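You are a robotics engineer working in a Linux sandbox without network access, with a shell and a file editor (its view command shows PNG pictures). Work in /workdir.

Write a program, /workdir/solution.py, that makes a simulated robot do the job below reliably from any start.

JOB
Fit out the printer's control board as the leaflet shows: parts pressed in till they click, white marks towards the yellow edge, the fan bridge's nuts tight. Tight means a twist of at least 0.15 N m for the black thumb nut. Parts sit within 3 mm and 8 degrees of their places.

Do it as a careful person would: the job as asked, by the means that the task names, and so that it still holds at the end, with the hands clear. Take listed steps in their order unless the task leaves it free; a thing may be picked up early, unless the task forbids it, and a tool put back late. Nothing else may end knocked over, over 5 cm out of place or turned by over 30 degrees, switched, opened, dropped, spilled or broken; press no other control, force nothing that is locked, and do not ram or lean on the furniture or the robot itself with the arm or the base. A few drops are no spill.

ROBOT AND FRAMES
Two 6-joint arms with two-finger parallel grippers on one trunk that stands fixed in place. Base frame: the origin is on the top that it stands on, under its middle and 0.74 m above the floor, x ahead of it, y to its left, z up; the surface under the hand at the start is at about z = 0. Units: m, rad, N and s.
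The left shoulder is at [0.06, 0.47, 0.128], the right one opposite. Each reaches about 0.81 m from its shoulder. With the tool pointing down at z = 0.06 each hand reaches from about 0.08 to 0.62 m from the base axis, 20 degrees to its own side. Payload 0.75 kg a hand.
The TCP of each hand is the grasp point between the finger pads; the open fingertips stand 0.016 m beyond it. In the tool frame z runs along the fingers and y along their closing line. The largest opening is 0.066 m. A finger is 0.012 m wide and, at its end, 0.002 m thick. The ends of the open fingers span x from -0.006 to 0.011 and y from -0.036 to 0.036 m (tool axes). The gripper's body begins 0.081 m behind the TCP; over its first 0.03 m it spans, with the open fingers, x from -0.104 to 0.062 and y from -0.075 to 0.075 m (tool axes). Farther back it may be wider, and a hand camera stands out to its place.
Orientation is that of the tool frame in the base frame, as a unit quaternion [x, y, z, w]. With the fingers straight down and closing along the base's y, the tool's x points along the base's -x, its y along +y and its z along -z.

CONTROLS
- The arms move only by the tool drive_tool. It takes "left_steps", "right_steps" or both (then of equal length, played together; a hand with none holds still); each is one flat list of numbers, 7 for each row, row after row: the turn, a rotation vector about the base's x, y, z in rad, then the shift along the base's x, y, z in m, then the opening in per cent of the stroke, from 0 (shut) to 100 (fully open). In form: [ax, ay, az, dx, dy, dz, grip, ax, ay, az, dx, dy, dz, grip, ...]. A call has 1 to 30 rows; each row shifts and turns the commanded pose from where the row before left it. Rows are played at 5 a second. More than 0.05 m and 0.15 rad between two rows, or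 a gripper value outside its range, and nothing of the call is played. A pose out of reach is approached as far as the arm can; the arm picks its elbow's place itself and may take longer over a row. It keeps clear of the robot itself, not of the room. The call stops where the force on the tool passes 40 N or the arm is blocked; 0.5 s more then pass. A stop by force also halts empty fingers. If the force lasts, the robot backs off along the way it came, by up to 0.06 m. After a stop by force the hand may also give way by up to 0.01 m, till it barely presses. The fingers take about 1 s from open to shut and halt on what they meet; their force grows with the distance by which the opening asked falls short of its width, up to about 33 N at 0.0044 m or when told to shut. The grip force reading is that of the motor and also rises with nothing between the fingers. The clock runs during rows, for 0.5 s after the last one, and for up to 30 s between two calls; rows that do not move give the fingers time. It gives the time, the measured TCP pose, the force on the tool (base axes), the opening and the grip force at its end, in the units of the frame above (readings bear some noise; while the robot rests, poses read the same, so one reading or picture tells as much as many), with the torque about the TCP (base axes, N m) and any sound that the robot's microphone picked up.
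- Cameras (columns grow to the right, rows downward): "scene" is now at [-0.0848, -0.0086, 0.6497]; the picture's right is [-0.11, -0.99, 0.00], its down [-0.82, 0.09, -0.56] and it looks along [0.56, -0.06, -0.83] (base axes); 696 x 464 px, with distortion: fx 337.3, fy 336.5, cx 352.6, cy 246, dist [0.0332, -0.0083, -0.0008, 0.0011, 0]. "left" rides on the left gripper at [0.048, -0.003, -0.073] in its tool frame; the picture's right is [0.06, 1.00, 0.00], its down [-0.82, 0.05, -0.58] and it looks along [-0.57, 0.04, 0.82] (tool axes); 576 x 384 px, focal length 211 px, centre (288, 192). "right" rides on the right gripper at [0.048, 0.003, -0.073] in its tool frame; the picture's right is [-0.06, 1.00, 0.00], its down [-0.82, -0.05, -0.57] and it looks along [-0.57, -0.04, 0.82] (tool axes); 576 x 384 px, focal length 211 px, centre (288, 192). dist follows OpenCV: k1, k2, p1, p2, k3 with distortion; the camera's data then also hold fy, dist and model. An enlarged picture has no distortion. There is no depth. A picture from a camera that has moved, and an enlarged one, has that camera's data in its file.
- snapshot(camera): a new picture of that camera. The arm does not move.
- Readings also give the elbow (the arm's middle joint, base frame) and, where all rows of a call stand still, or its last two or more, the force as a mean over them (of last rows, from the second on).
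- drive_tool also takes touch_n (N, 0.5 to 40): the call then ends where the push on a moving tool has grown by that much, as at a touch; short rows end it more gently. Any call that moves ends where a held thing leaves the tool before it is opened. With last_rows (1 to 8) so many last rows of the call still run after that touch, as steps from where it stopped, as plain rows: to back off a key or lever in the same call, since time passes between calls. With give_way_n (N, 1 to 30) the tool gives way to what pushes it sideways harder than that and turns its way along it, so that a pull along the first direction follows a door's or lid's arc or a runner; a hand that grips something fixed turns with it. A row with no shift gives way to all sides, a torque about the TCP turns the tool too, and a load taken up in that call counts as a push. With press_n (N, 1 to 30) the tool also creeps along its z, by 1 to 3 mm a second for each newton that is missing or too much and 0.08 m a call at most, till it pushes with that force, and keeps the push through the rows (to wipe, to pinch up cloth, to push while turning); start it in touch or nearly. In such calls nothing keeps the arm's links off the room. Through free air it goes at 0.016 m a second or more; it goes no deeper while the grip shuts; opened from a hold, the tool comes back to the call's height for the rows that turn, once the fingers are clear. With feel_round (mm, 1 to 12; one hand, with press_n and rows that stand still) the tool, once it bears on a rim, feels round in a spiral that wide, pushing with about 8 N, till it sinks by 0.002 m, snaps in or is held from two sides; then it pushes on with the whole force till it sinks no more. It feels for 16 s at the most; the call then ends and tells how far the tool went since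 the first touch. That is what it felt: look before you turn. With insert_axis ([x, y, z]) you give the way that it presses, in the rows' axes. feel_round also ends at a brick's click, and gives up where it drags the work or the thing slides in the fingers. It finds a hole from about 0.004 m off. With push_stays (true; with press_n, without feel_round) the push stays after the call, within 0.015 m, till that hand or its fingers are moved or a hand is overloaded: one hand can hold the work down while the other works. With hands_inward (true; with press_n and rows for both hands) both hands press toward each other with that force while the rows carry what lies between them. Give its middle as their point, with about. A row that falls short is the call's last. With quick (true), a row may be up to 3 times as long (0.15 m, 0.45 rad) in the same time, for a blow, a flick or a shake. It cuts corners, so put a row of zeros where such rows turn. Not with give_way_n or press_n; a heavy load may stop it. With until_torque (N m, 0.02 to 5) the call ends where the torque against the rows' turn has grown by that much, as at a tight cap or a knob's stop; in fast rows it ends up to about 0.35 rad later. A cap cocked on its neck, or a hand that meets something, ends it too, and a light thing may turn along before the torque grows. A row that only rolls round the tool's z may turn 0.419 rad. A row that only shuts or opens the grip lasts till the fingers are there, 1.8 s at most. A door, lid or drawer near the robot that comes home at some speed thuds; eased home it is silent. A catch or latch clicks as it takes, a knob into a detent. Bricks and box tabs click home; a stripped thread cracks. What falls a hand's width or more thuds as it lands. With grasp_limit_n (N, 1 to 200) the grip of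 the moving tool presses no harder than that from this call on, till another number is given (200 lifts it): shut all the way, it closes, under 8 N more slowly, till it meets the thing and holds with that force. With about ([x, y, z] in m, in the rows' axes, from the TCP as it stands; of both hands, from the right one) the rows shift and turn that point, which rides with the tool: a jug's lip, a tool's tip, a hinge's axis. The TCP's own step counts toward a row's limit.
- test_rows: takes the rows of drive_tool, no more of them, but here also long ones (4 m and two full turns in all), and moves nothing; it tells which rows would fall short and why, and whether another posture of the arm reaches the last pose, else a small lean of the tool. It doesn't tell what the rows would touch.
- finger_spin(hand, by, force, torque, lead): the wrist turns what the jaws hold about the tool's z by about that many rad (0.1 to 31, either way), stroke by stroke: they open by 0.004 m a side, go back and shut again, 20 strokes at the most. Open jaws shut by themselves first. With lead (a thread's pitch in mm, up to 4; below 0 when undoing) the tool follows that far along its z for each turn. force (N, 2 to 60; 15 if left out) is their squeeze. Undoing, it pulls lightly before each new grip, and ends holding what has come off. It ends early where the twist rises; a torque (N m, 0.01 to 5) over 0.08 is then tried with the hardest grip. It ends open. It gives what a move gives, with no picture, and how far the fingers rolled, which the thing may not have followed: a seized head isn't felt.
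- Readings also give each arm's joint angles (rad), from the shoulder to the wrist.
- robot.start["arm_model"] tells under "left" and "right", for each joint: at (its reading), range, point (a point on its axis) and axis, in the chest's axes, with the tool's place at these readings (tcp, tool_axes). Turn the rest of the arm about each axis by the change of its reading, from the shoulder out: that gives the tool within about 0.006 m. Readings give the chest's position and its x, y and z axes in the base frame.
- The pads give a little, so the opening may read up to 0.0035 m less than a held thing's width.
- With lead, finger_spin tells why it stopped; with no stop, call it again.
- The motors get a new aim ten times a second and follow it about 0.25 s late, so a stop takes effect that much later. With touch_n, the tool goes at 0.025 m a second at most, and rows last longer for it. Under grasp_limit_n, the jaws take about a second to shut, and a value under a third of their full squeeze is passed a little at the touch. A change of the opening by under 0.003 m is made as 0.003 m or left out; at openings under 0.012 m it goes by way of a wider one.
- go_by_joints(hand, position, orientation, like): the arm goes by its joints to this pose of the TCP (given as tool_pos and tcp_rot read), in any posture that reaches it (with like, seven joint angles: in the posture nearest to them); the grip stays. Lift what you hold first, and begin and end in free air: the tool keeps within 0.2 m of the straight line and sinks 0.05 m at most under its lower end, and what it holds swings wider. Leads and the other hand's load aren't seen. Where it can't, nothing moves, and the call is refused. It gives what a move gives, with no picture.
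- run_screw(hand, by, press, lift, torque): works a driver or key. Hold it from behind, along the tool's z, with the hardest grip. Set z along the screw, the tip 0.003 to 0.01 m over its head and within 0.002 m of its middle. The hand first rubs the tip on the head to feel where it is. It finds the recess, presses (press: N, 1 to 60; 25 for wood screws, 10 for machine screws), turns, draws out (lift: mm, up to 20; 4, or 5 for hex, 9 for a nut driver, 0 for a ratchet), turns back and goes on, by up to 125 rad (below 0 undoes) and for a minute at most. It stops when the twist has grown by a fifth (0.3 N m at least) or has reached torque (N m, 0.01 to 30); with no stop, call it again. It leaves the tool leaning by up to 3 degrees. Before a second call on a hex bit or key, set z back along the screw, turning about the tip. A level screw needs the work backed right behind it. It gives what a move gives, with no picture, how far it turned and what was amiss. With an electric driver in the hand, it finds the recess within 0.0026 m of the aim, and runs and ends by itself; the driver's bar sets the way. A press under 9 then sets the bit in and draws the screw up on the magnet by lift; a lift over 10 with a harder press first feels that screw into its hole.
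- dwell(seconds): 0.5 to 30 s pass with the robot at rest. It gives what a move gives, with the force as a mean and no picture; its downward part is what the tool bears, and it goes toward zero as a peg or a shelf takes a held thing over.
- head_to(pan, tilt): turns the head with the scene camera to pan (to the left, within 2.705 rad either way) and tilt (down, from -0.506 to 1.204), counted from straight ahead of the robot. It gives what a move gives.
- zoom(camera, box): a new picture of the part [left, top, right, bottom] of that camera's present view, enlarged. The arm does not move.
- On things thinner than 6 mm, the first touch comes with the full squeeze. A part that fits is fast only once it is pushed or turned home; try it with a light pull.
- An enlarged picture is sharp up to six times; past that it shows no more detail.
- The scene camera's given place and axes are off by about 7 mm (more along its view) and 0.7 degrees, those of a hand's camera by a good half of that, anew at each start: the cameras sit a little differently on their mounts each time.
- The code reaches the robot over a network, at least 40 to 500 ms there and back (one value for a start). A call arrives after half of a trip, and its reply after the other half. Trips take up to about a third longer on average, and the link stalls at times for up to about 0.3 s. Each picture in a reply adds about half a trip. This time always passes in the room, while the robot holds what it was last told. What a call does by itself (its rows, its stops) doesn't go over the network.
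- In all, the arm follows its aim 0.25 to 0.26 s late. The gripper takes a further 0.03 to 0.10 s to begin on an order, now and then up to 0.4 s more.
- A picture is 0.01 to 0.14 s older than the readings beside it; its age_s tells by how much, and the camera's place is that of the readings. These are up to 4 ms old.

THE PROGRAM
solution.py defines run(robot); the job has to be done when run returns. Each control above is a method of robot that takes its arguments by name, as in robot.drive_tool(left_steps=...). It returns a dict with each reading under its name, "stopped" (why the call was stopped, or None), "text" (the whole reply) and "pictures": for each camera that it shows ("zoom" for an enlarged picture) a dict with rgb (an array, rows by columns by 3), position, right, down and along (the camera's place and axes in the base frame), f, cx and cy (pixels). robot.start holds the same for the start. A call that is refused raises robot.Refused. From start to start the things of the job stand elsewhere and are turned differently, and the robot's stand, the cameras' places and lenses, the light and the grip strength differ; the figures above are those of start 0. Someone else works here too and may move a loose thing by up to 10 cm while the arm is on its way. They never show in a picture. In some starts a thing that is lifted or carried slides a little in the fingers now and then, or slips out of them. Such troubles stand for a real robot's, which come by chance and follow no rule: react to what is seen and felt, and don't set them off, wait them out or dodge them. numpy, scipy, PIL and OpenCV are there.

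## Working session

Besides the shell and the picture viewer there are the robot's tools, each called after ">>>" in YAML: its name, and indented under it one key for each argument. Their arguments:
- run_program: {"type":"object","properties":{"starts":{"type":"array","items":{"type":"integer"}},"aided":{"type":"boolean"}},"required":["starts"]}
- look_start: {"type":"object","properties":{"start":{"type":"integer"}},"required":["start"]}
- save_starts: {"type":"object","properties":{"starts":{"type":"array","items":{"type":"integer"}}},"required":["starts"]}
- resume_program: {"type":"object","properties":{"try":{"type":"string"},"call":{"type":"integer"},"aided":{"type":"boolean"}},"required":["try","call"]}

Start 0 reads:
clock: 0.0
left_tool_pos: [0.3142, 0.2754, 0.244]
left_tcp_rot: [0.002, 1.0, 0.003, -0.005]
left_wrist_force: [-0.2, 0.3, -1.2]
left_torque: [-0.03, 0.0, 0.01]
left_opening: 0.066
left_finger_force: 0.0
left_joint angles: [0.653, -0.12, 0.0, 1.656, 0.0, 1.62, 0.649]
left_elbow: [0.0779, 0.456, 0.433]
right_tool_pos: [0.3457, -0.0705, 0.2413]
right_tcp_rot: [-0.003, 1.0, -0.007, -0.005]
right_wrist_force: [-0.7, 0.1, 0.6]
right_torque: [-0.01, -0.01, -0.01]
right_opening: 0.066
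right_finger_force: 0.1
right_joint angles: [0.949, 0.552, 0.0, 0.717, 0.0, 1.89, 0.944]
right_elbow: [0.181, -0.301, 0.352]
chest position: [-0.0, 0.0002, 0.1279]
chest axes: [[1.0, 0.0, 0.0], [0.0, 1.0, 0.0], [0.0, 0.0, 1.0]]
head pan, tilt: [-0.113, 0.976]
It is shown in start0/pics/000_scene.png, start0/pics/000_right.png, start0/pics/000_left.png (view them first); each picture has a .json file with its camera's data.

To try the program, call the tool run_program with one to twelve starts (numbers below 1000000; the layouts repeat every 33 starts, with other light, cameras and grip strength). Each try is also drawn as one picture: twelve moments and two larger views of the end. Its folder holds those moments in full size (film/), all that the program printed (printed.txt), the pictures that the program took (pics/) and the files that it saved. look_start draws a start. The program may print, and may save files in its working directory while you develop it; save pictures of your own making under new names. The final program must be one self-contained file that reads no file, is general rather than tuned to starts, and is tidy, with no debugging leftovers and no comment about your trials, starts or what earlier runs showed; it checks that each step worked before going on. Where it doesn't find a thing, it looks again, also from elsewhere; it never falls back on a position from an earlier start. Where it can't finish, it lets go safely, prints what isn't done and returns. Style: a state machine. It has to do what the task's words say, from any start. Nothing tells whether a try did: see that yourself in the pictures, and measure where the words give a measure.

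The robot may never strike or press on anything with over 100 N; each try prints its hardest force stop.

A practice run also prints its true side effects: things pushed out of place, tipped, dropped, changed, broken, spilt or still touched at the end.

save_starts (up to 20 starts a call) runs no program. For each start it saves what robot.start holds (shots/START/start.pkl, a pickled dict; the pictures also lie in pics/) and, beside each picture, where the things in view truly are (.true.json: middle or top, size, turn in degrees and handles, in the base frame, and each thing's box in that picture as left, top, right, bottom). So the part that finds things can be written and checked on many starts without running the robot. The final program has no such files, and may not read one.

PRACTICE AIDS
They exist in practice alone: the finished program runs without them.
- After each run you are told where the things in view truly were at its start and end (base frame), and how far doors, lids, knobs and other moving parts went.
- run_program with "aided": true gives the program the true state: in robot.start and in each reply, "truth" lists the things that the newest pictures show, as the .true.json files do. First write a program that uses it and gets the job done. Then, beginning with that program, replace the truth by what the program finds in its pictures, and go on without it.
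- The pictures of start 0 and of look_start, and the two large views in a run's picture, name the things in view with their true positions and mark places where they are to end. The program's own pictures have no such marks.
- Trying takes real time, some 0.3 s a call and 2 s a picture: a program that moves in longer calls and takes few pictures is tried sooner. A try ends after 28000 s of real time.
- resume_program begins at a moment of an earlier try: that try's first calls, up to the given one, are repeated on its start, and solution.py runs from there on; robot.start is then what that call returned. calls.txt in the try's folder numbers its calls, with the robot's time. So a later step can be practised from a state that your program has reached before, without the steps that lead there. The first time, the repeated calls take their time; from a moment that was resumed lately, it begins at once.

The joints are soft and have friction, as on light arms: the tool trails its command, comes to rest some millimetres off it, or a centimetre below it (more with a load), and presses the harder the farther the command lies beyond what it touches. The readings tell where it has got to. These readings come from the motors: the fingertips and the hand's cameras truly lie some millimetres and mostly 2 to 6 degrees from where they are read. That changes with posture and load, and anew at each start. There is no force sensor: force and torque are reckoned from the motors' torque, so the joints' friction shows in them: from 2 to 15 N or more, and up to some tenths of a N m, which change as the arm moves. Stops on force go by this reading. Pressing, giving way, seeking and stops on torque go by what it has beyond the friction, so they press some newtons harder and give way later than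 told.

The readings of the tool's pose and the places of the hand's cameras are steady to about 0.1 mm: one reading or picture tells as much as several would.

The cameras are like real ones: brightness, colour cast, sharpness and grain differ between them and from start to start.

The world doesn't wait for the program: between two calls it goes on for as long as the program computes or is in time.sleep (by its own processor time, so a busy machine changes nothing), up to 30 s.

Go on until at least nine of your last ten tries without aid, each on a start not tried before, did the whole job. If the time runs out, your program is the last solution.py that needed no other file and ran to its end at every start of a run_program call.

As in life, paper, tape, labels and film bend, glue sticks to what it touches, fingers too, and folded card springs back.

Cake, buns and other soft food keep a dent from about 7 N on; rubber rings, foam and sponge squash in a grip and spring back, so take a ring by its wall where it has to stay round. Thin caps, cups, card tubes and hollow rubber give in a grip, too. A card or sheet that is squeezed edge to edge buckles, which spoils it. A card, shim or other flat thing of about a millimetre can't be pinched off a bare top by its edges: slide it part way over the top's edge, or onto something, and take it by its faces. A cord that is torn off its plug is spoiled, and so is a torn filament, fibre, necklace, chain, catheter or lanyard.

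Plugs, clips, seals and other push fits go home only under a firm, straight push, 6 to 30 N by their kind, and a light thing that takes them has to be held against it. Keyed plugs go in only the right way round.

```bash
cd /workdir && ls -laR . | head -50 && cat start0/pics/*.json && nproc && free -g && python3 -c "import cv2, scipy, numpy, PIL; print(cv2.__version__, scipy.__version__, numpy.__version__, PIL.__version__)"
```

```text
.:
total 16
drwxr-xr-x  4 agent agent 4096 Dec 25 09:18 .
drwxr-xr-x 22 root  root  4096 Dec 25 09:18 ..
drwxr-xr-x  2 agent agent 4096 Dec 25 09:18 pics
drwxr-xr-x  3 agent agent 4096 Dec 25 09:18 start0

./pics:
total 8
drwxr-xr-x 2 agent agent 4096 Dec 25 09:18 .
drwxr-xr-x 4 agent agent 4096 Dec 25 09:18 ..

./start0:
total 12
drwxr-xr-x 3 agent agent 4096 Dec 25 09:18 .
drwxr-xr-x 4 agent agent 4096 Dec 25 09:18 ..
drwxr-xr-x 2 agent agent 4096 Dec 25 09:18 pics

./start0/pics:
total 1120
drwxr-xr-x 2 agent agent   4096 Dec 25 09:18 .
drwxr-xr-x 3 agent agent   4096 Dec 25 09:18 ..
-rw-r--r-- 1 agent agent    198 Jan  1  1970 000_left.json
-rw-r--r-- 1 agent agent 284308 Jan  1  1970 000_left.png
-rw-r--r-- 1 agent agent    200 Jan  1  1970 000_right.json
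-rw-r--r-- 1 agent agent 334073 Jan  1  1970 000_right.png
-rw-r--r-- 1 agent agent    279 Jan  1  1970 000_scene.json
-rw-r--r-- 1 agent agent 502010 Jan  1  1970 000_scene.png
{"position": [0.2676, 0.2721, 0.3161], "right": [-0.0547, 0.9984, 0.0078], "down": [0.8232, 0.0407, 0.5663], "along": [0.5651, 0.0375, -0.8242], "f": 211.2, "cx": 288.0, "cy": 192.0, "age_s": 0.048}{"position": [0.2986, -0.067, 0.3149], "right": [0.0571, 0.9983, -0.0158], "down": [0.8234, -0.0382, 0.5662], "along": [0.5646, -0.0454, -0.8241], "f": 211.2, "cx": 288.0, "cy": 192.0, "age_s": 0.039}{"position": [-0.0848, -0.0086, 0.6497], "right": [-0.1135, -0.9935, 0.0], "down": [-0.8228, 0.094, -0.5606], "along": [0.5569, -0.0636, -0.8281], "f": 337.3, "cx": 352.6, "cy": 246.0, "fy": 336.5, "dist": [0.0332, -0.0083, -0.0008, 0.0011, 0], "model": "radial", "age_s": 0.046}2
               total        used        free      shared  buff/cache   available
Mem:               3           0           3           0           0           3
Swap:              0           0           0
4.12.0 1.16.1 2.3.5 12.3.0
```

View /workdir/start0/pics/000_scene.png

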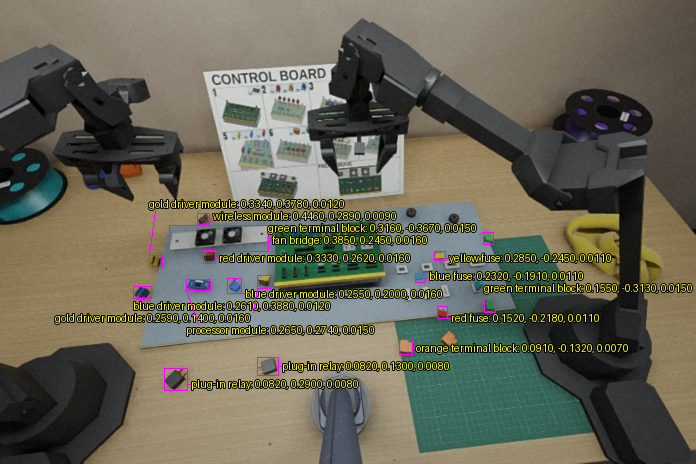

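View /workdir/start0/pics/000_right.png

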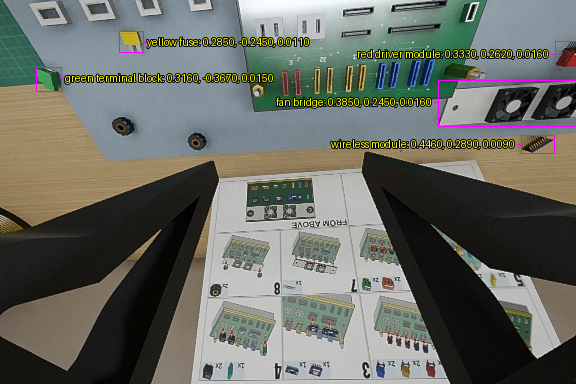

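View /workdir/start0/pics/000_left.png

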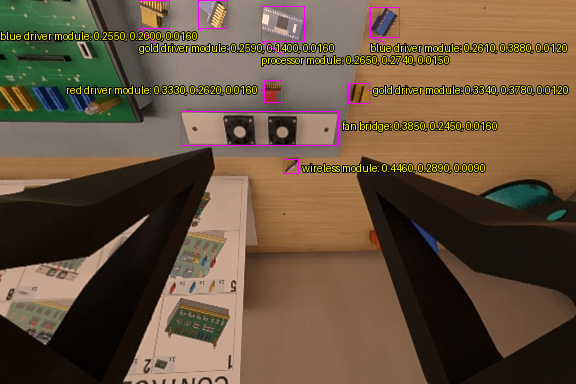

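>>> save_starts:
  starts: [0,1,2,3,4,5,6,7,8,9,10,11,12,13,14,15,16,17,18,19]

```text
shots/0: start.pkl, pics/000_scene.true.json, pics/000_right.true.json, pics/000_left.true.json
shots/1: start.pkl, pics/000_scene.true.json, pics/000_right.true.json, pics/000_left.true.json
shots/2: start.pkl, pics/000_scene.true.json, pics/000_right.true.json, pics/000_left.true.json
shots/3: start.pkl, pics/000_scene.true.json, pics/000_right.true.json, pics/000_left.true.json
shots/4: start.pkl, pics/000_scene.true.json, pics/000_right.true.json, pics/000_left.true.json
shots/5: start.pkl, pics/000_scene.true.json, pics/000_right.true.json, pics/000_left.true.json
shots/6: start.pkl, pics/000_scene.true.json, pics/000_right.true.json, pics/000_left.true.json
shots/7: start.pkl, pics/000_scene.true.json, pics/000_right.true.json, pics/000_left.true.json
shots/8: start.pkl, pics/000_scene.true.json, pics/000_right.true.json, pics/000_left.true.json
shots/9: start.pkl, pics/000_scene.true.json, pics/000_right.true.json, pics/000_left.true.json
shots/10: start.pkl, pics/000_scene.true.json, pics/000_right.true.json, pics/000_left.true.json
shots/11: start.pkl, pics/000_scene.true.json, pics/000_right.true.json, pics/000_left.true.json
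shots/12: start.pkl, pics/000_scene.true.json, pics/000_right.true.json, pics/000_left.true.json
shots/13: start.pkl, pics/000_scene.true.json, pics/000_right.true.json, pics/000_left.true.json
shots/14: start.pkl, pics/000_scene.true.json, pics/000_right.true.json, pics/000_left.true.json
shots/15: start.pkl, pics/000_scene.true.json, pics/000_right.true.json, pics/000_left.true.json
shots/16: start.pkl, pics/000_scene.true.json, pics/000_right.true.json, pics/000_left.true.json
shots/17: start.pkl, pics/000_scene.true.json, pics/000_right.true.json, pics/000_left.true.json
shots/18: start.pkl, pics/000_scene.true.json, pics/000_right.true.json, pics/000_left.true.json
shots/19: start.pkl, pics/000_scene.true.json, pics/000_right.true.json, pics/000_left.true.json
```

>>> look_start:
  start: 1

```text
clock: 0.0
left_tool_pos: [0.3052, 0.1789, 0.2878]
left_tcp_rot: [0.002, 1.0, 0.006, -0.005]
left_wrist_force: [-0.5, -0.4, 0.0]
left_torque: [0.05, -0.01, 0.02]
left_opening: 0.0659
left_finger_force: 0.2
left_joint angles: [0.871, 0.108, 0.0, 1.234, 0.0, 1.815, 0.867]
left_elbow: [0.1191, 0.4, 0.4201]
right_tool_pos: [0.3251, -0.1368, 0.2418]
right_tcp_rot: [-0.002, 1.0, -0.007, -0.005]
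right_wrist_force: [0.8, 0.0, -0.3]
right_torque: [0.03, 0.0, 0.04]
right_opening: 0.0659
right_finger_force: 0.1
right_joint angles: [0.899, 0.248, 0.0, 1.197, 0.0, 1.714, 0.894]
right_elbow: [0.1419, -0.367, 0.404]
chest position: [0.0001, 0.0001, 0.128]
chest axes: [[1.0, 0.0, 0.0], [0.0, 1.0, 0.0], [0.0, 0.0, 1.0]]
head pan, tilt: [-0.093, 1.056]
pictures: runs/002_start1/pics/000_scene.png, runs/002_start1/pics/000_right.png, runs/002_start1/pics/000_left.png
```

>>> save_starts:
  starts: [20,21,22,23,24,25,26,27,28,29,30,31,32]

```text
shots/20: start.pkl, pics/000_scene.true.json, pics/000_right.true.json, pics/000_left.true.json
shots/21: start.pkl, pics/000_scene.true.json, pics/000_right.true.json, pics/000_left.true.json
shots/22: start.pkl, pics/000_scene.true.json, pics/000_right.true.json, pics/000_left.true.json
shots/23: start.pkl, pics/000_scene.true.json, pics/000_right.true.json, pics/000_left.true.json
shots/24: start.pkl, pics/000_scene.true.json, pics/000_right.true.json, pics/000_left.true.json
shots/25: start.pkl, pics/000_scene.true.json, pics/000_right.true.json, pics/000_left.true.json
shots/26: start.pkl, pics/000_scene.true.json, pics/000_right.true.json, pics/000_left.true.json
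shots/27: start.pkl, pics/000_scene.true.json, pics/000_right.true.json, pics/000_left.true.json
shots/28: start.pkl, pics/000_scene.true.json, pics/000_right.true.json, pics/000_left.true.json
shots/29: start.pkl, pics/000_scene.true.json, pics/000_right.true.json, pics/000_left.true.json
shots/30: start.pkl, pics/000_scene.true.json, pics/000_right.true.json, pics/000_left.true.json
shots/31: start.pkl, pics/000_scene.true.json, pics/000_right.true.json, pics/000_left.true.json
shots/32: start.pkl, pics/000_scene.true.json, pics/000_right.true.json, pics/000_left.true.json
```

```bash
cd /workdir && ls -R shots/0 runs && cat shots/0/pics/000_scene.true.json && python3 -c "
import pickle
s=pickle.load(open('shots/0/start.pkl','rb'))
for k,v in s.items():
    if k=='pictures':
        for c,p in v.items(): print(c,{a:(b if a!='rgb' else b.shape) for a,b in p.items()})
    else: print(k,':',v)
"
```

```text
runs:
002_start1

runs/002_start1:
pics

runs/002_start1/pics:
000_left.json
000_left.png
000_right.json
000_right.png
000_scene.json
000_scene.png

shots/0:
pics
start.pkl

shots/0/pics:
000_left.json
000_left.png
000_left.true.json
000_right.json
000_right.png
000_right.true.json
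000_scene.json
000_scene.png
000_scene.true.json
{"time_s": 0.0, "things": [{"name": "fan bridge", "centre": [0.385, 0.245, 0.016], "size": [0.216, 0.046, 0.015], "yaw": -90.0, "tilt": 0, "foot_top_z": [0.008, 0.023], "box": [169, 225, 268, 251]}, {"name": "blue driver module", "centre": [0.255, 0.2, 0.016], "size": [0.016, 0.022, 0.023], "yaw": -123.0, "tilt": 96, "foot_top_z": [0.007, 0.024], "box": [227, 278, 241, 293]}, {"name": "blue driver module", "centre": [0.261, 0.388, 0.012], "size": [0.016, 0.022, 0.023], "yaw": 67.0, "tilt": 180, "foot_top_z": [0.0, 0.023], "box": [133, 286, 151, 298]}, {"name": "gold driver module", "centre": [0.259, 0.14, 0.016], "size": [0.016, 0.022, 0.023], "yaw": -19.0, "tilt": 96, "foot_top_z": [0.007, 0.024], "box": [257, 275, 271, 288]}, {"name": "gold driver module", "centre": [0.334, 0.378, 0.012], "size": [0.016, 0.022, 0.023], "yaw": 90.0, "tilt": 125, "foot_top_z": [-0.001, 0.025], "box": [149, 255, 162, 267]}, {"name": "red driver module", "centre": [0.333, 0.262, 0.016], "size": [0.016, 0.022, 0.023], "yaw": 0.0, "tilt": 96, "foot_top_z": [0.007, 0.024], "box": [203, 250, 215, 263]}, {"name": "processor module", "centre": [0.265, 0.274, 0.015], "size": [0.044, 0.021, 0.013], "yaw": 78.0, "tilt": 0, "foot_top_z": [0.008, 0.021], "box": [186, 279, 210, 290]}, {"name": "wireless module", "centre": [0.446, 0.289, 0.009], "size": [0.026, 0.021, 0.013], "yaw": 135.0, "tilt": 74, "foot_top_z": [-0.002, 0.021], "box": [197, 213, 209, 224]}, {"name": "plug-in relay", "centre": [0.082, 0.29, 0.008], "size": [0.022, 0.016, 0.032], "yaw": -135.0, "tilt": 90, "foot_top_z": [0.0, 0.016], "box": [164, 368, 187, 390]}, {"name": "plug-in relay", "centre": [0.082, 0.13, 0.008], "size": [0.022, 0.016, 0.032], "yaw": 13.0, "tilt": 90, "foot_top_z":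 [0.0, 0.016], "box": [257, 357, 278, 375]}, {"name": "red fuse", "centre": [0.152, -0.218, 0.011], "size": [0.005, 0.019, 0.019], "yaw": 135.0, "tilt": 90, "foot_top_z": [0.008, 0.013], "box": [437, 306, 447, 318]}, {"name": "blue fuse", "centre": [0.232, -0.191, 0.011], "size": [0.005, 0.019, 0.019], "yaw": -176.0, "tilt": 90, "foot_top_z": [0.008, 0.013], "box": [415, 273, 425, 282]}, {"name": "yellow fuse", "centre": [0.285, -0.245, 0.011], "size": [0.005, 0.019, 0.019], "yaw": -3.0, "tilt": 90, "foot_top_z": [0.008, 0.013], "box": [434, 251, 445, 260]}, {"name": "green terminal block", "centre": [0.316, -0.367, 0.015], "size": [0.015, 0.013, 0.023], "yaw": -116.0, "tilt": 90, "foot_top_z": [0.008, 0.021], "box": [483, 232, 493, 244]}, {"name": "green terminal block", "centre": [0.155, -0.313, 0.015], "size": [0.015, 0.013, 0.023], "yaw": -96.0, "tilt": 90, "foot_top_z": [0.008, 0.021], "box": [484, 299, 495, 312]}, {"name": "orange terminal block", "centre": [0.091, -0.132, 0.007], "size": [0.023, 0.013, 0.023], "yaw": 165.0, "tilt": 90, "foot_top_z": [0.0, 0.013], "box": [399, 339, 412, 354]}]}stopped : None
text : clock: 0.0
left_tool_pos: [0.3142, 0.2754, 0.244]
left_tcp_rot: [0.002, 1.0, 0.003, -0.005]
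left_wrist_force: [-0.2, 0.3, -1.2]
left_torque: [-0.03, 0.0, 0.01]
left_opening: 0.066
left_finger_force: 0.0
left_joint angles: [0.653, -0.12, 0.0, 1.656, 0.0, 1.62, 0.649]
left_elbow: [0.0779, 0.456, 0.433]
right_tool_pos: [0.3457, -0.0705, 0.2413]
right_tcp_rot: [-0.003, 1.0, -0.007, -0.005]
right_wrist_force: [-0.7, 0.1, 0.6]
right_torque: [-0.01, -0.01, -0.01]
right_opening: 0.066
right_finger_force: 0.1
right_joint angles: [0.949, 0.552, 0.0, 0.717, 0.0, 1.89, 0.944]
right_elbow: [0.181, -0.301, 0.352]
chest position: [-0.0, 0.0002, 0.1279]
chest axes: [[1.0, 0.0, 0.0], [0.0, 1.0, 0.0], [0.0, 0.0, 1.0]]
head pan, tilt: [-0.113, 0.976]
clock : 0.0
left_tool_pos : [0.3142, 0.2754, 0.244]
left_tcp_rot : [0.002, 1.0, 0.003, -0.005]
left_wrist_force : [-0.2, 0.3, -1.2]
left_torque : [-0.03, 0.0, 0.01]
left_opening : 0.066
left_finger_force : 0.0
left_joint angles : [0.653, -0.12, 0.0, 1.656, 0.0, 1.62, 0.649]
left_elbow : [0.0779, 0.456, 0.433]
right_tool_pos : [0.3457, -0.0705, 0.2413]
right_tcp_rot : [-0.003, 1.0, -0.007, -0.005]
right_wrist_force : [-0.7, 0.1, 0.6]
right_torque : [-0.01, -0.01, -0.01]
right_opening : 0.066
right_finger_force : 0.1
right_joint angles : [0.949, 0.552, 0.0, 0.717, 0.0, 1.89, 0.944]
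right_elbow : [0.181, -0.301, 0.352]
chest position : [-0.0, 0.0002, 0.1279]
chest axes : [[1.0, 0.0, 0.0], [0.0, 1.0, 0.0], [0.0, 0.0, 1.0]]
head pan, tilt : [-0.113, 0.976]
scene {'position': array([-0.0848, -0.0086,  0.6497]), 'right': array([-0.1135, -0.9935,  0.    ]), 'down': array([-0.8228,  0.094 , -0.5606]), 'along': array([ 0.5569, -0.0636, -0.8281]), 'f': 337.3, 'cx': 352.6, 'cy': 246.0, 'fy': 336.5, 'dist': array([ 0.0332, -0.0083, -0.0008,  0.0011,  0.    ]), 'model': 'radial', 'age_s': 0.046, 'rgb': (464, 696, 3)}
right {'position': array([ 0.2986, -0.067 ,  0.3149]), 'right': array([ 0.0571,  0.9983, -0.0158]), 'down': array([ 0.8234, -0.0382,  0.5662]), 'along': array([ 0.5646, -0.0454, -0.8241]), 'f': 211.2, 'cx': 288.0, 'cy': 192.0, 'age_s': 0.039, 'rgb': (384, 576, 3)}
left {'position': array([0.2676, 0.2721, 0.3161]), 'right': array([-0.0547,  0.9984,  0.0078]), 'down': array([0.8232, 0.0407, 0.5663]), 'along': array([ 0.5651,  0.0375, -0.8242]), 'f': 211.2, 'cx': 288.0, 'cy': 192.0, 'age_s': 0.048, 'rgb': (384, 576, 3)}
arm_model : {'left': {'at': [0.6531, -0.1213, 0.0, 1.65649, 0.00052, 1.61949, 0.64926], 'range': [[-3.05433, 3.05433], [-1.81514, 1.22173], [0.0, 0.0], [0.03491, 3.10669], [-3.05433, 3.05433], [-1.8326, 2.19911], [-3.05433, 3.05433]], 'point': [[0.06, 0.47, -0.048], [0.06, 0.47, 0.0], [0.06, 0.47, 0.0], [0.0781, 0.4561, 0.305], [0.2369, 0.3347, 0.3121], [0.3163, 0.274, 0.3157], [0.3151, 0.2748, 0.2109]], 'axis': [[0.0, 0.0, -1.0], [0.6076, 0.7942, 0.0], [0.0, 0.0, 0.0], [0.6076, 0.7942, 0.0], [-0.7937, 0.6072, -0.0355], [0.6076, 0.7942, -0.0005], [0.0108, -0.0077, 0.9999]], 'slides': [False, False, False, False, False, False, False], 'tcp': [0.3142, 0.2755, 0.116], 'tool_axes': [[-0.9999, 0.0029, 0.0101], [0.003, 1.0, 0.0076], [-0.01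, 0.0077, -0.9999]]}, 'right': {'at': [0.94998, 0.55222, 0.0, 0.7182, 0.0007, 1.88967, 0.94457], 'range': [[-3.05433, 3.05433], [-1.81514, 1.22173], [0.0, 0.0], [0.03491, 3.10669], [-3.05433, 3.05433], [-1.8326, 2.19911], [-3.05433, 3.05433]], 'point': [[0.06, -0.47, -0.048], [0.06, -0.47, 0.0], [0.06, -0.47, 0.0], [0.181, -0.3008, 0.2242], [0.2922, -0.1454, 0.2834], [0.3478, -0.0677, 0.313], [0.3466, -0.0692, 0.2083]], 'axis': [[0.0, 0.0, 1.0], [-0.8134, 0.5818, 0.0], [0.0, 0.0, 0.0], [-0.8134, 0.5818, 0.0], [0.5557, 0.7769, 0.2959], [-0.8135, 0.5816, 0.0006], [-0.0113, -0.0147, -0.9998]], 'slides': [False, False, False, False, False, False, False], 'tcp': [0.3456, -0.0706, 0.1133], 'tool_axes': [[-0.9999, -0.0047, 0.0106], [-0.0048, 0.9999, -0.0146], [-0.0105, -0.0147, -0.9998]]}}
```

View /workdir/runs/002_start1/pics/000_scene.png

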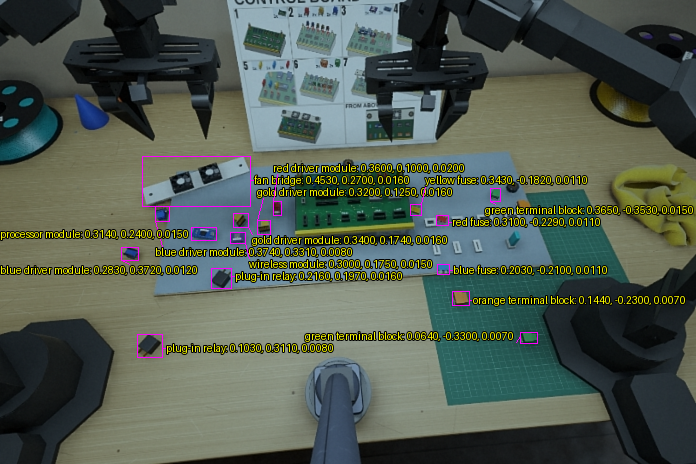

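```bash
cd /workdir && python3 -c "
import json
for s in range(33):
    th={}
    for c in ['scene','left','right']:
        for t in json.load(open(f'shots/{s}/pics/000_{c}.true.json'))['things']:
            th[(t['name'],tuple(t['centre']))]=t
    if s<8:
      print('---',s)
      for k,t in th.items():
        print('%-24s'%t['name'],t['centre'],t['size'],t['yaw'],t['tilt'],t['foot_top_z'],{a:b for a,b in t.items() if a not in ['name','centre','size','yaw','tilt','foot_top_z','box']})
"
```

```text
--- 0
fan bridge               [0.385, 0.245, 0.016] [0.216, 0.046, 0.015] -90.0 0 [0.008, 0.023] {}
blue driver module       [0.255, 0.2, 0.016] [0.016, 0.022, 0.023] -123.0 96 [0.007, 0.024] {}
blue driver module       [0.261, 0.388, 0.012] [0.016, 0.022, 0.023] 67.0 180 [0.0, 0.023] {}
gold driver module       [0.259, 0.14, 0.016] [0.016, 0.022, 0.023] -19.0 96 [0.007, 0.024] {}
gold driver module       [0.334, 0.378, 0.012] [0.016, 0.022, 0.023] 90.0 125 [-0.001, 0.025] {}
red driver module        [0.333, 0.262, 0.016] [0.016, 0.022, 0.023] 0.0 96 [0.007, 0.024] {}
processor module         [0.265, 0.274, 0.015] [0.044, 0.021, 0.013] 78.0 0 [0.008, 0.021] {}
wireless module          [0.446, 0.289, 0.009] [0.026, 0.021, 0.013] 135.0 74 [-0.002, 0.021] {}
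plug-in relay            [0.082, 0.29, 0.008] [0.022, 0.016, 0.032] -135.0 90 [0.0, 0.016] {}
plug-in relay            [0.082, 0.13, 0.008] [0.022, 0.016, 0.032] 13.0 90 [0.0, 0.016] {}
red fuse                 [0.152, -0.218, 0.011] [0.005, 0.019, 0.019] 135.0 90 [0.008, 0.013] {}
blue fuse                [0.232, -0.191, 0.011] [0.005, 0.019, 0.019] -176.0 90 [0.008, 0.013] {}
yellow fuse              [0.285, -0.245, 0.011] [0.005, 0.019, 0.019] -3.0 90 [0.008, 0.013] {}
green terminal block     [0.316, -0.367, 0.015] [0.015, 0.013, 0.023] -116.0 90 [0.008, 0.021] {}
green terminal block     [0.155, -0.313, 0.015] [0.015, 0.013, 0.023] -96.0 90 [0.008, 0.021] {}
orange terminal block    [0.091, -0.132, 0.007] [0.023, 0.013, 0.023] 165.0 90 [0.0, 0.013] {}
--- 1
fan bridge               [0.453, 0.27, 0.016] [0.216, 0.046, 0.015] 110.0 0 [0.008, 0.023] {}
blue driver module       [0.374, 0.331, 0.008] [0.016, 0.022, 0.023] -167.0 96 [-0.001, 0.016] {}
blue driver module       [0.283, 0.372, 0.012] [0.016, 0.022, 0.023] 160.0 180 [0.0, 0.023] {}
gold driver module       [0.34, 0.174, 0.016] [0.016, 0.022, 0.023] 57.0 96 [0.007, 0.024] {}
gold driver module       [0.32, 0.125, 0.016] [0.016, 0.022, 0.023] 7.0 96 [0.007, 0.024] {}
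red driver module        [0.36, 0.1, 0.02] [0.016, 0.022, 0.023] -90.0 0 [0.008, 0.031] {}
processor module         [0.314, 0.24, 0.015] [0.044, 0.021, 0.013] 77.0 0 [0.008, 0.021] {}
wireless module          [0.3, 0.175, 0.015] [0.026, 0.021, 0.013] -90.0 0 [0.008, 0.021] {}
plug-in relay            [0.103, 0.311, 0.008] [0.022, 0.016, 0.032] 54.0 90 [0.0, 0.016] {}
plug-in relay            [0.216, 0.197, 0.016] [0.022, 0.016, 0.032] -122.0 90 [0.008, 0.024] {}
red fuse                 [0.31, -0.229, 0.011] [0.005, 0.019, 0.019] 153.0 90 [0.008, 0.013] {}
blue fuse                [0.203, -0.21, 0.011] [0.005, 0.019, 0.019] 173.0 90 [0.008, 0.013] {}
yellow fuse              [0.343, -0.182, 0.011] [0.005, 0.019, 0.019] -26.0 90 [0.008, 0.013] {}
green terminal block     [0.365, -0.353, 0.015] [0.015, 0.013, 0.023] -115.0 90 [0.008, 0.021] {}
green terminal block     [0.064, -0.33, 0.007] [0.015, 0.013, 0.023] 179.0 90 [0.0, 0.013] {}
orange terminal block    [0.144, -0.23, 0.007] [0.023, 0.013, 0.023] 180.0 90 [0.0, 0.013] {}
--- 2
fan bridge               [0.447, 0.279, 0.016] [0.216, 0.046, 0.015] -92.0 0 [0.008, 0.023] {}
blue driver module       [0.317, 0.177, 0.016] [0.016, 0.022, 0.023] -147.0 96 [0.007, 0.024] {}
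blue driver module       [0.298, 0.131, 0.016] [0.016, 0.022, 0.023] 3.0 96 [0.007, 0.024] {}
gold driver module       [0.36, 0.24, 0.02] [0.016, 0.022, 0.023] -90.0 0 [0.008, 0.031] {}
gold driver module       [0.339, 0.297, 0.016] [0.016, 0.022, 0.023] -44.0 96 [0.007, 0.024] {}
red driver module        [0.294, 0.239, 0.016] [0.016, 0.022, 0.023] 87.0 96 [0.007, 0.024] {}
processor module         [0.36, 0.348, 0.015] [0.044, 0.021, 0.013] 102.0 0 [0.008, 0.021] {}
wireless module          [0.3, 0.363, 0.015] [0.026, 0.021, 0.013] 42.0 0 [0.008, 0.021] {}
plug-in relay            [0.229, 0.365, 0.016] [0.022, 0.016, 0.032] 83.0 90 [0.008, 0.024] {}
plug-in relay            [0.109, 0.226, 0.008] [0.022, 0.016, 0.032] 176.0 90 [0.0, 0.016] {}
red fuse                 [0.337, -0.451, 0.003] [0.005, 0.019, 0.019] -105.0 90 [0.0, 0.005] {}
blue fuse                [0.333, -0.326, 0.011] [0.005, 0.019, 0.019] -152.0 90 [0.008, 0.013] {}
yellow fuse              [0.122, -0.226, 0.003] [0.005, 0.019, 0.019] 161.0 90 [0.0, 0.005] {}
green terminal block     [0.091, -0.163, 0.007] [0.015, 0.013, 0.023] -84.0 90 [0.0, 0.013] {}
green terminal block     [0.271, -0.2, 0.015] [0.015, 0.013, 0.023] 33.0 90 [0.008, 0.021] {}
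orange terminal block    [0.215, -0.227, 0.015] [0.023, 0.013, 0.023] -75.0 90 [0.008, 0.021] {}
--- 3
fan bridge               [0.435, 0.245, 0.016] [0.216, 0.046, 0.015] -90.0 0 [0.008, 0.023] {}
blue driver module       [0.36, 0.33, 0.02] [0.016, 0.022, 0.023] -90.0 0 [0.008, 0.031] {}
blue driver module       [0.492, 0.291, 0.013] [0.016, 0.022, 0.023] -3.0 107 [-0.001, 0.027] {}
gold driver module       [0.319, 0.148, 0.016] [0.016, 0.022, 0.023] -100.0 96 [0.007, 0.024] {}
gold driver module       [0.337, 0.206, 0.016] [0.016, 0.022, 0.023] 99.0 96 [0.007, 0.024] {}
red driver module        [0.493, 0.231, 0.012] [0.016, 0.022, 0.023] -11.0 92 [0.0, 0.024] {}
processor module         [0.316, 0.279, 0.015] [0.044, 0.021, 0.013] -76.0 0 [0.008, 0.021] {}
wireless module          [0.3, 0.225, 0.015] [0.026, 0.021, 0.013] -90.0 0 [0.008, 0.021] {}
plug-in relay            [0.22, 0.362, 0.016] [0.022, 0.016, 0.032] -146.0 90 [0.008, 0.024] {}
plug-in relay            [0.175, 0.137, 0.01] [0.022, 0.016, 0.032] 112.0 70 [-0.003, 0.023] {}
red fuse                 [0.108, -0.128, 0.003] [0.005, 0.019, 0.019] -43.0 90 [0.0, 0.005] {}
blue fuse                [0.202, -0.221, 0.011] [0.005, 0.019, 0.019] -170.0 90 [0.008, 0.013] {}
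yellow fuse              [0.367, -0.349, 0.011] [0.005, 0.019, 0.019] -118.0 90 [0.008, 0.013] {}
green terminal block     [0.196, -0.429, 0.007] [0.015, 0.013, 0.023] -121.0 90 [0.0, 0.013] {}
green terminal block     [0.113, -0.188, 0.007] [0.015, 0.013, 0.023] 88.0 90 [0.0, 0.013] {}
orange terminal block    [0.205, -0.36, 0.015] [0.023, 0.013, 0.023] -163.0 90 [0.008, 0.021] {}
--- 4
fan bridge               [0.415, 0.232, 0.016] [0.216, 0.046, 0.015] -86.0 0 [0.008, 0.023] {}
blue driver module       [0.339, 0.095, 0.016] [0.016, 0.022, 0.023] 20.0 96 [0.007, 0.024] {}
blue driver module       [0.36, 0.235, 0.02] [0.016, 0.022, 0.023] -90.0 0 [0.008, 0.031] {}
gold driver module       [0.6, 0.199, 0.012] [0.016, 0.022, 0.023] 78.0 180 [0.0, 0.023] {}
gold driver module       [0.484, 0.233, 0.015] [0.016, 0.022, 0.023] -13.0 90 [0.007, 0.022] {}
red driver module        [0.301, 0.137, 0.016] [0.016, 0.022, 0.023] 113.0 96 [0.007, 0.024] {}
processor module         [0.484, 0.29, 0.015] [0.044, 0.021, 0.013] -121.0 0 [0.008, 0.021] {}
wireless module          [0.338, 0.201, 0.015] [0.026, 0.021, 0.013] 97.0 0 [0.008, 0.021] {}
plug-in relay            [0.192, 0.334, 0.012] [0.022, 0.016, 0.032] -97.0 90 [0.0, 0.023] {}
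plug-in relay            [0.197, 0.204, 0.016] [0.022, 0.016, 0.032] 142.0 90 [0.008, 0.024] {}
red fuse                 [0.355, -0.334, 0.011] [0.005, 0.019, 0.019] 26.0 90 [0.008, 0.013] {}
blue fuse                [0.215, -0.339, 0.011] [0.005, 0.019, 0.019] 143.0 90 [0.008, 0.013] {}
yellow fuse              [0.203, -0.301, 0.011] [0.005, 0.019, 0.019] 112.0 90 [0.008, 0.013] {}
green terminal block     [0.354, -0.428, 0.01] [0.015, 0.013, 0.023] 135.0 68 [-0.003, 0.023] {}
green terminal block     [0.098, -0.259, 0.007] [0.015, 0.013, 0.023] 7.0 90 [0.0, 0.013] {}
orange terminal block    [0.287, -0.226, 0.015] [0.023, 0.013, 0.023] -62.0 90 [0.008, 0.021] {}
--- 5
fan bridge               [0.45, 0.409, 0.016] [0.216, 0.046, 0.015] 5.0 0 [0.008, 0.023] {}
blue driver module       [0.482, 0.285, 0.016] [0.016, 0.022, 0.023] -176.0 96 [0.007, 0.024] {}
blue driver module       [0.341, 0.323, 0.016] [0.016, 0.022, 0.023] 84.0 96 [0.007, 0.024] {}
gold driver module       [0.342, 0.281, 0.016] [0.016, 0.022, 0.023] 91.0 96 [0.007, 0.024] {}
gold driver module       [0.478, 0.34, 0.016] [0.016, 0.022, 0.023] 48.0 96 [0.007, 0.024] {}
red driver module        [0.312, 0.441, 0.011] [0.016, 0.022, 0.023] 79.0 94 [-0.001, 0.022] {}
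processor module         [0.3, 0.355, 0.015] [0.044, 0.021, 0.013] -90.0 0 [0.008, 0.021] {}
wireless module          [0.3, 0.275, 0.015] [0.026, 0.021, 0.013] -90.0 0 [0.008, 0.021] {}
plug-in relay            [0.214, 0.467, 0.008] [0.022, 0.016, 0.032] 83.0 90 [0.0, 0.016] {}
plug-in relay            [0.199, 0.222, 0.016] [0.022, 0.016, 0.032] 177.0 90 [0.008, 0.024] {}
red fuse                 [0.188, -0.079, 0.008] [0.005, 0.019, 0.019] -175.0 107 [0.0, 0.015] {}
blue fuse                [0.167, -0.248, 0.003] [0.005, 0.019, 0.019] 58.0 90 [0.0, 0.005] {}
yellow fuse              [0.219, -0.265, 0.011] [0.005, 0.019, 0.019] -5.0 90 [0.008, 0.013] {}
green terminal block     [0.274, -0.31, 0.015] [0.015, 0.013, 0.023] 15.0 90 [0.008, 0.021] {}
green terminal block     [0.203, -0.142, 0.015] [0.015, 0.013, 0.023] -118.0 90 [0.008, 0.021] {}
orange terminal block    [0.358, -0.385, 0.007] [0.023, 0.013, 0.023] -160.0 90 [0.0, 0.013] {}
--- 6
fan bridge               [0.41, 0.293, 0.016] [0.216, 0.046, 0.015] 92.0 0 [0.008, 0.023] {}
blue driver module       [0.503, 0.275, 0.011] [0.016, 0.022, 0.023] -7.0 94 [-0.001, 0.022] {}
blue driver module       [0.343, 0.189, 0.016] [0.016, 0.022, 0.023] -154.0 96 [0.007, 0.024] {}
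gold driver module       [0.349, 0.362, 0.016] [0.016, 0.022, 0.023] -77.0 96 [0.007, 0.024] {}
gold driver module       [0.499, 0.324, 0.008] [0.016, 0.022, 0.023] -72.0 96 [-0.001, 0.016] {}
red driver module        [0.295, 0.148, 0.016] [0.016, 0.022, 0.023] 73.0 96 [0.007, 0.024] {}
processor module         [0.302, 0.362, 0.015] [0.044, 0.021, 0.013] -76.0 0 [0.008, 0.021] {}
wireless module          [0.304, 0.274, 0.015] [0.026, 0.021, 0.013] -75.0 0 [0.008, 0.021] {}
plug-in relay            [0.227, 0.36, 0.016] [0.022, 0.016, 0.032] -156.0 90 [0.008, 0.024] {}
plug-in relay            [0.222, 0.145, 0.016] [0.022, 0.016, 0.032] -52.0 90 [0.008, 0.024] {}
red fuse                 [0.235, -0.391, 0.003] [0.005, 0.019, 0.019] -70.0 90 [0.0, 0.005] {}
blue fuse                [0.154, -0.221, 0.003] [0.005, 0.019, 0.019] 48.0 90 [0.0, 0.005] {}
yellow fuse              [0.295, -0.124, 0.011] [0.005, 0.019, 0.019] 170.0 90 [0.008, 0.013] {}
green terminal block     [0.179, -0.368, 0.007] [0.015, 0.013, 0.023] 132.0 90 [0.0, 0.013] {}
green terminal block     [0.178, -0.137, 0.007] [0.015, 0.013, 0.023] 156.0 90 [0.0, 0.013] {}
orange terminal block    [0.331, -0.431, 0.007] [0.023, 0.013, 0.023] 28.0 90 [0.0, 0.013] {}
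--- 7
fan bridge               [0.435, 0.245, 0.016] [0.216, 0.046, 0.015] -90.0 0 [0.008, 0.023] {}
blue driver module       [0.316, 0.282, 0.016] [0.016, 0.022, 0.023] -13.0 96 [0.007, 0.024] {}
blue driver module       [0.318, 0.162, 0.016] [0.016, 0.022, 0.023] -153.0 96 [0.007, 0.024] {}
gold driver module       [0.305, 0.345, 0.016] [0.016, 0.022, 0.023] 147.0 96 [0.007, 0.024] {}
gold driver module       [0.379, 0.225, 0.016] [0.016, 0.022, 0.023] 99.0 96 [0.007, 0.024] {}
red driver module        [0.366, 0.387, 0.011] [0.016, 0.022, 0.023] 78.0 94 [-0.001, 0.022] {}
processor module         [0.363, 0.291, 0.015] [0.044, 0.021, 0.013] -18.0 0 [0.008, 0.021] {}
wireless module          [0.3, 0.225, 0.015] [0.026, 0.021, 0.013] -90.0 0 [0.008, 0.021] {}
plug-in relay            [0.223, 0.389, 0.011] [0.022, 0.016, 0.032] -36.0 76 [-0.002, 0.024] {}
plug-in relay            [0.217, 0.212, 0.016] [0.022, 0.016, 0.032] -85.0 90 [0.008, 0.024] {}
red fuse                 [0.256, -0.43, 0.003] [0.005, 0.019, 0.019] 133.0 90 [0.0, 0.005] {}
blue fuse                [0.334, -0.277, 0.011] [0.005, 0.019, 0.019] 153.0 90 [0.008, 0.013] {}
yellow fuse              [0.277, -0.244, 0.011] [0.005, 0.019, 0.019] 86.0 90 [0.008, 0.013] {}
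green terminal block     [0.167, -0.266, 0.007] [0.015, 0.013, 0.023] -128.0 90 [0.0, 0.013] {}
green terminal block     [0.204, -0.139, 0.015] [0.015, 0.013, 0.023] -62.0 90 [0.008, 0.021] {}
orange terminal block    [0.346, -0.355, 0.015] [0.023, 0.013, 0.023] 114.0 90 [0.008, 0.021] {}
```

```bash
cd /workdir && mkdir -p v && python3 -c "
import pickle,cv2,numpy as np
for g in range(3):
    ims=[]
    for s in range(g*4,g*4+4):
        st=pickle.load(open(f'shots/{s}/start.pkl','rb'))
        ims.append(st['pictures']['scene']['rgb'][:,:,::-1])
    cv2.imwrite(f'v/grid{g}.png',np.vstack([np.hstack(ims[:2]),np.hstack(ims[2:])]))
"
```

```text
(no output)
```

View /workdir/v/grid0.png

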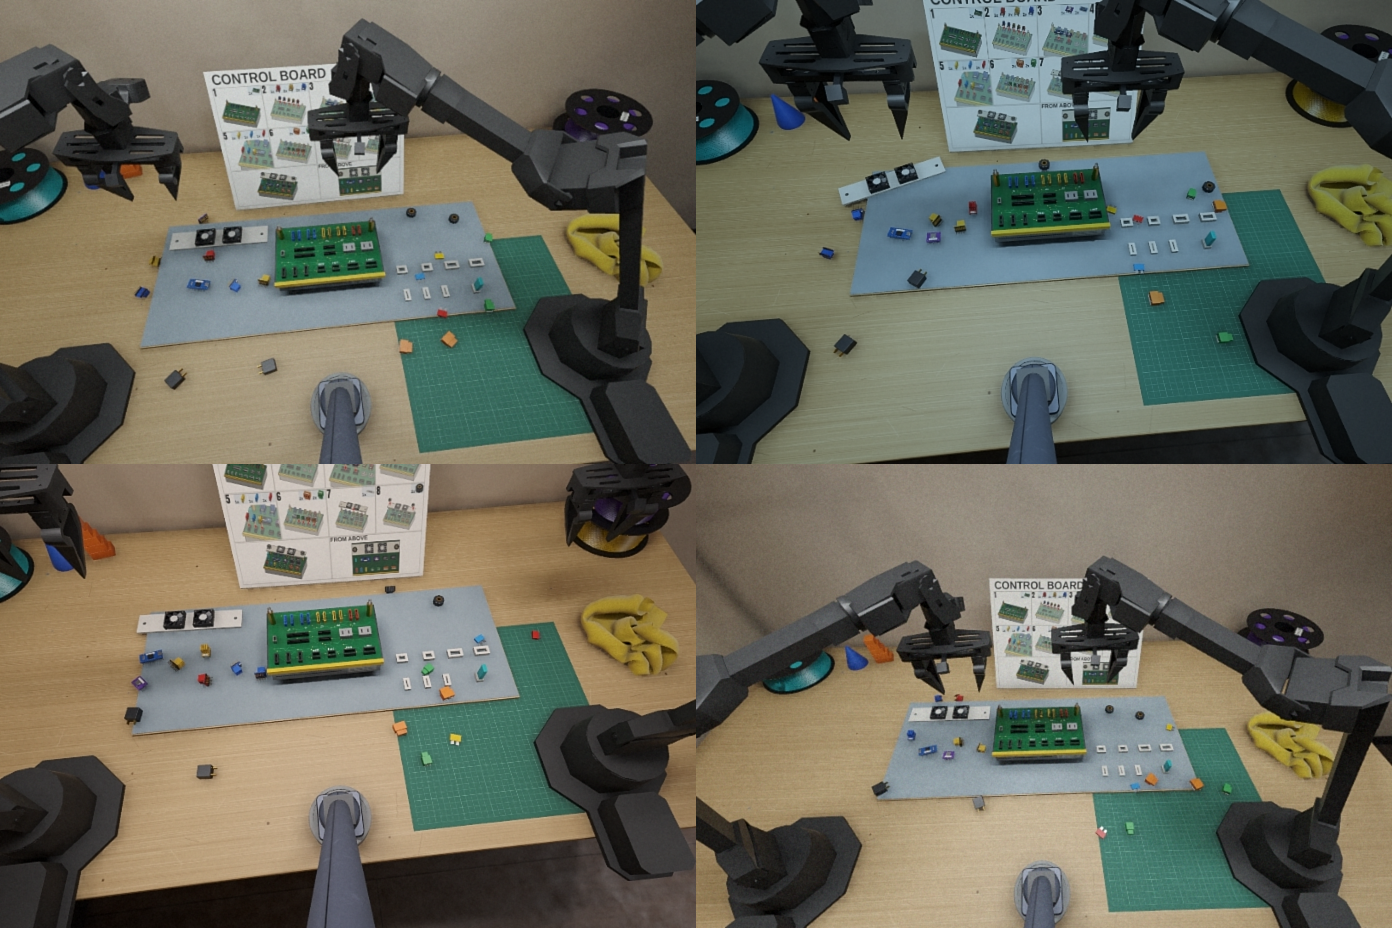

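```bash
cd /workdir && cat > solution.py <<'EOF'
import numpy as np, pickle
def run(robot):
    print([m for m in dir(robot) if not m.startswith('_')])
    print(robot.start.get('truth'))
    r = robot.drive_tool(left_steps=[0,0,0,0,0.03,0.01,100]*4, right_steps=[0,0,0,0,-0.05,0.01,100]*4)
    print(r['text'])
    print(r.keys(), r['pictures'].keys())
    r = robot.snapshot(camera='scene')
    print(r['text'])
    for box in ([200,55,410,210],[205,60,321,137],[290,60,406,137],[215,120,331,197],[290,120,406,197],[270,215,386,292],[390,240,506,317],[160,215,276,292],[390,190,506,267]):
        r = robot.zoom(camera='scene', box=box)
        print({k:(v if k!='rgb' else v.shape) for k,v in r['pictures']['zoom'].items()})
    print(r['text'])
    print(r.get('truth'))
EOF
```

```text
(no output)
```

>>> run_program:
  starts: [0]
  aided: true

```text
start 0: the program crashed; ended at 0 s after 1 calls; force stops 0; side effects: none; picture: runs/004_start0/film.png
truly, at the start (base frame, m): fan bridge middle [0.385, 0.245, 0.016], turned -90.0 degrees; blue driver module middle [0.255, 0.2, 0.016], turned -123.0 degrees; blue driver module middle [0.261, 0.388, 0.012], turned 67.0 degrees; gold driver module middle [0.259, 0.14, 0.016], turned -19.0 degrees; gold driver module middle [0.334, 0.378, 0.012], turned 90.0 degrees; red driver module middle [0.333, 0.262, 0.016], turned 0.0 degrees; processor module middle [0.265, 0.274, 0.015], turned 78.0 degrees; wireless module middle [0.446, 0.289, 0.009], turned 135.0 degrees; plug-in relay middle [0.082, 0.29, 0.008], turned -135.0 degrees; plug-in relay middle [0.082, 0.13, 0.008], turned 13.0 degrees; red fuse middle [0.152, -0.218, 0.011], turned 135.0 degrees; blue fuse middle [0.232, -0.191, 0.011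], turned -176.0 degrees; yellow fuse middle [0.285, -0.245, 0.011], turned -3.0 degrees; green terminal block middle [0.316, -0.367, 0.015], turned -116.0 degrees; green terminal block middle [0.155, -0.313, 0.015], turned -96.0 degrees; orange terminal block middle [0.091, -0.132, 0.007], turned 165.0 degrees
truly, at the end (base frame, m): fan bridge middle [0.385, 0.245, 0.016], turned -90.0 degrees; blue driver module middle [0.255, 0.2, 0.016], turned -123.0 degrees; blue driver module middle [0.261, 0.388, 0.012], turned 67.0 degrees; gold driver module middle [0.259, 0.14, 0.016], turned -19.0 degrees; gold driver module middle [0.334, 0.378, 0.012], turned 90.0 degrees; red driver module middle [0.333, 0.262, 0.016], turned 0.0 degrees; processor module middle [0.265, 0.274, 0.015], turned 78.0 degrees; wireless module middle [0.446, 0.289, 0.009], turned 135.0 degrees; plug-in relay middle [0.082, 0.29, 0.008], turned -135.0 degrees; plug-in relay middle [0.082, 0.13, 0.008], turned 13.0 degrees; red fuse middle [0.152, -0.218, 0.011], turned 135.0 degrees; blue fuse middle [0.232, -0.191, 0.011], turned -176.0 degrees; yellow fuse middle [0.285, -0.245, 0.011], turned -3.0 degrees; green terminal block middle [0.316, -0.367, 0.015], turned -116.0 degrees; green terminal block middle [0.155, -0.313, 0.015], turned -96.0 degrees; orange terminal block middle [0.091, -0.132, 0.007], turned 165.0 degrees
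022, 0.023], 'yaw': -19.0, 'tilt': 96, 'foot_top_z': [0.007, 0.024]}, {'name': 'gold driver module', 'centre': [0.334, 0.378, 0.012], 'size': [0.016, 0.022, 0.023], 'yaw': 90.0, 'tilt': 125, 'foot_top_z': [-0.001, 0.025]}, {'name': 'red driver module', 'centre': [0.333, 0.262, 0.016], 'size': [0.016, 0.022, 0.023], 'yaw': 0.0, 'tilt': 96, 'foot_top_z': [0.007, 0.024]}, {'name': 'processor module', 'centre': [0.265, 0.274, 0.015], 'size': [0.044, 0.021, 0.013], 'yaw': 78.0, 'tilt': 0, 'foot_top_z': [0.008, 0.021]}, {'name': 'wireless module', 'centre': [0.446, 0.289, 0.009], 'size': [0.026, 0.021, 0.013], 'yaw': 135.0, 'tilt': 74, 'foot_top_z': [-0.002, 0.021]}, {'name': 'plug-in relay', 'centre': [0.082, 0.29, 0.008], 'size': [0.022, 0.016, 0.032], 'yaw': -135.0, 'tilt': 90, 'foot_top_z': [0.0, 0.016]}, {'name': 'plug-in relay', 'centre': [0.082, 0.13, 0.008], 'size': [0.022, 0.016, 0.032], 'yaw': 13.0, 'tilt': 90, 'foot_top_z': [0.0, 0.016]}, {'name': 'red fuse', 'centre': [0.152, -0.218, 0.011], 'size': [0.005, 0.019, 0.019], 'yaw': 135.0, 'tilt': 90, 'foot_top_z': [0.008, 0.013]}, {'name': 'blue fuse', 'centre': [0.232, -0.191, 0.011], 'size': [0.005, 0.019, 0.019], 'yaw': -176.0, 'tilt': 90, 'foot_top_z': [0.008, 0.013]}, {'name': 'yellow fuse', 'centre': [0.285, -0.245, 0.011], 'size': [0.005, 0.019, 0.019], 'yaw': -3.0, 'tilt': 90, 'foot_top_z': [0.008, 0.013]}, {'name': 'green terminal block', 'centre': [0.316, -0.367, 0.015], 'size': [0.015, 0.013, 0.023], 'yaw': -116.0, 'tilt': 90, 'foot_top_z': [0.008, 0.021]}, {'name': 'green terminal block', 'centre': [0.155, -0.313, 0.015], 'size': [0.015, 0.013, 0.023], 'yaw': -96.0, 'tilt': 90, 'foot_top_z': [0.008, 0.021]}, {'name': 'orange terminal block', 'centre': [0.091, -0.132, 0.007], 'size': [0.023, 0.013, 0.023],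 'yaw': 165.0, 'tilt': 90, 'foot_top_z': [0.0, 0.013]}]
Traceback (most recent call last):
  File "solution.py", line 5, in run
    r = robot.drive_tool(left_steps=[0,0,0,0,0.03,0.01,100]*4, right_steps=[0,0,0,0,-0.05,0.01,100]*4)
Refused: row 1 steps farther than a row can; nothing moved
```

```bash
cd /workdir && sed -i 's/0,-0.05,0.01,100/0,-0.045,0.01,100/; s/    print(robot.start.get(.truth.))//; s/    print(r.get(.truth.))//' solution.py && ls -R runs/004_start0 && head -c 1500 runs/004_start0/printed.txt
```

```text
runs/004_start0:
film
film.png
pics
printed.txt
solution.py

runs/004_start0/film:
00_0s.png
01_0s.png
02_0s.png
03_0s.png
04_0s.png
05_0s.png
06_0s.png
07_0s.png
08_0s.png
09_0s.png
10_0s.png
11_0s.png

runs/004_start0/pics:
000_left.json
000_left.png
000_right.json
000_right.png
000_scene.json
000_scene.png
['Refused', 'start']
[{'name': 'fan bridge', 'centre': [0.385, 0.245, 0.016], 'size': [0.216, 0.046, 0.015], 'yaw': -90.0, 'tilt': 0, 'foot_top_z': [0.008, 0.023]}, {'name': 'blue driver module', 'centre': [0.255, 0.2, 0.016], 'size': [0.016, 0.022, 0.023], 'yaw': -123.0, 'tilt': 96, 'foot_top_z': [0.007, 0.024]}, {'name': 'blue driver module', 'centre': [0.261, 0.388, 0.012], 'size': [0.016, 0.022, 0.023], 'yaw': 67.0, 'tilt': 180, 'foot_top_z': [0.0, 0.023]}, {'name': 'gold driver module', 'centre': [0.259, 0.14, 0.016], 'size': [0.016, 0.022, 0.023], 'yaw': -19.0, 'tilt': 96, 'foot_top_z': [0.007, 0.024]}, {'name': 'gold driver module', 'centre': [0.334, 0.378, 0.012], 'size': [0.016, 0.022, 0.023], 'yaw': 90.0, 'tilt': 125, 'foot_top_z': [-0.001, 0.025]}, {'name': 'red driver module', 'centre': [0.333, 0.262, 0.016], 'size': [0.016, 0.022, 0.023], 'yaw': 0.0, 'tilt': 96, 'foot_top_z': [0.007, 0.024]}, {'name': 'processor module', 'centre': [0.265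, 0.274, 0.015], 'size': [0.044, 0.021, 0.013], 'yaw': 78.0, 'tilt': 0, 'foot_top_z': [0.008, 0.021]}, {'name': 'wireless module', 'centre': [0.446, 0.289, 0.009], 'size': [0.026, 0.021, 0.013], 'yaw': 135.0, 'tilt': 74, 'foot_top_z': [-0.002, 0.021]}, {'name': 'plug-in relay', 'centre': [0.082, 0.29, 0.008], 'size': [0.022, 0.016, 0.032], 'yaw': -135.0, 'tilt': 90, 'foot_top_z': [0.0, 0.016]}, {'name': 'plug-in relay', 'centre': [0.082, 0.13, 0.008], 'size': [0.022, 0.016, 0.032], 'yaw': 13.0, 'tilt': 90, 'foot_top_z': [0.0, 0.01
```

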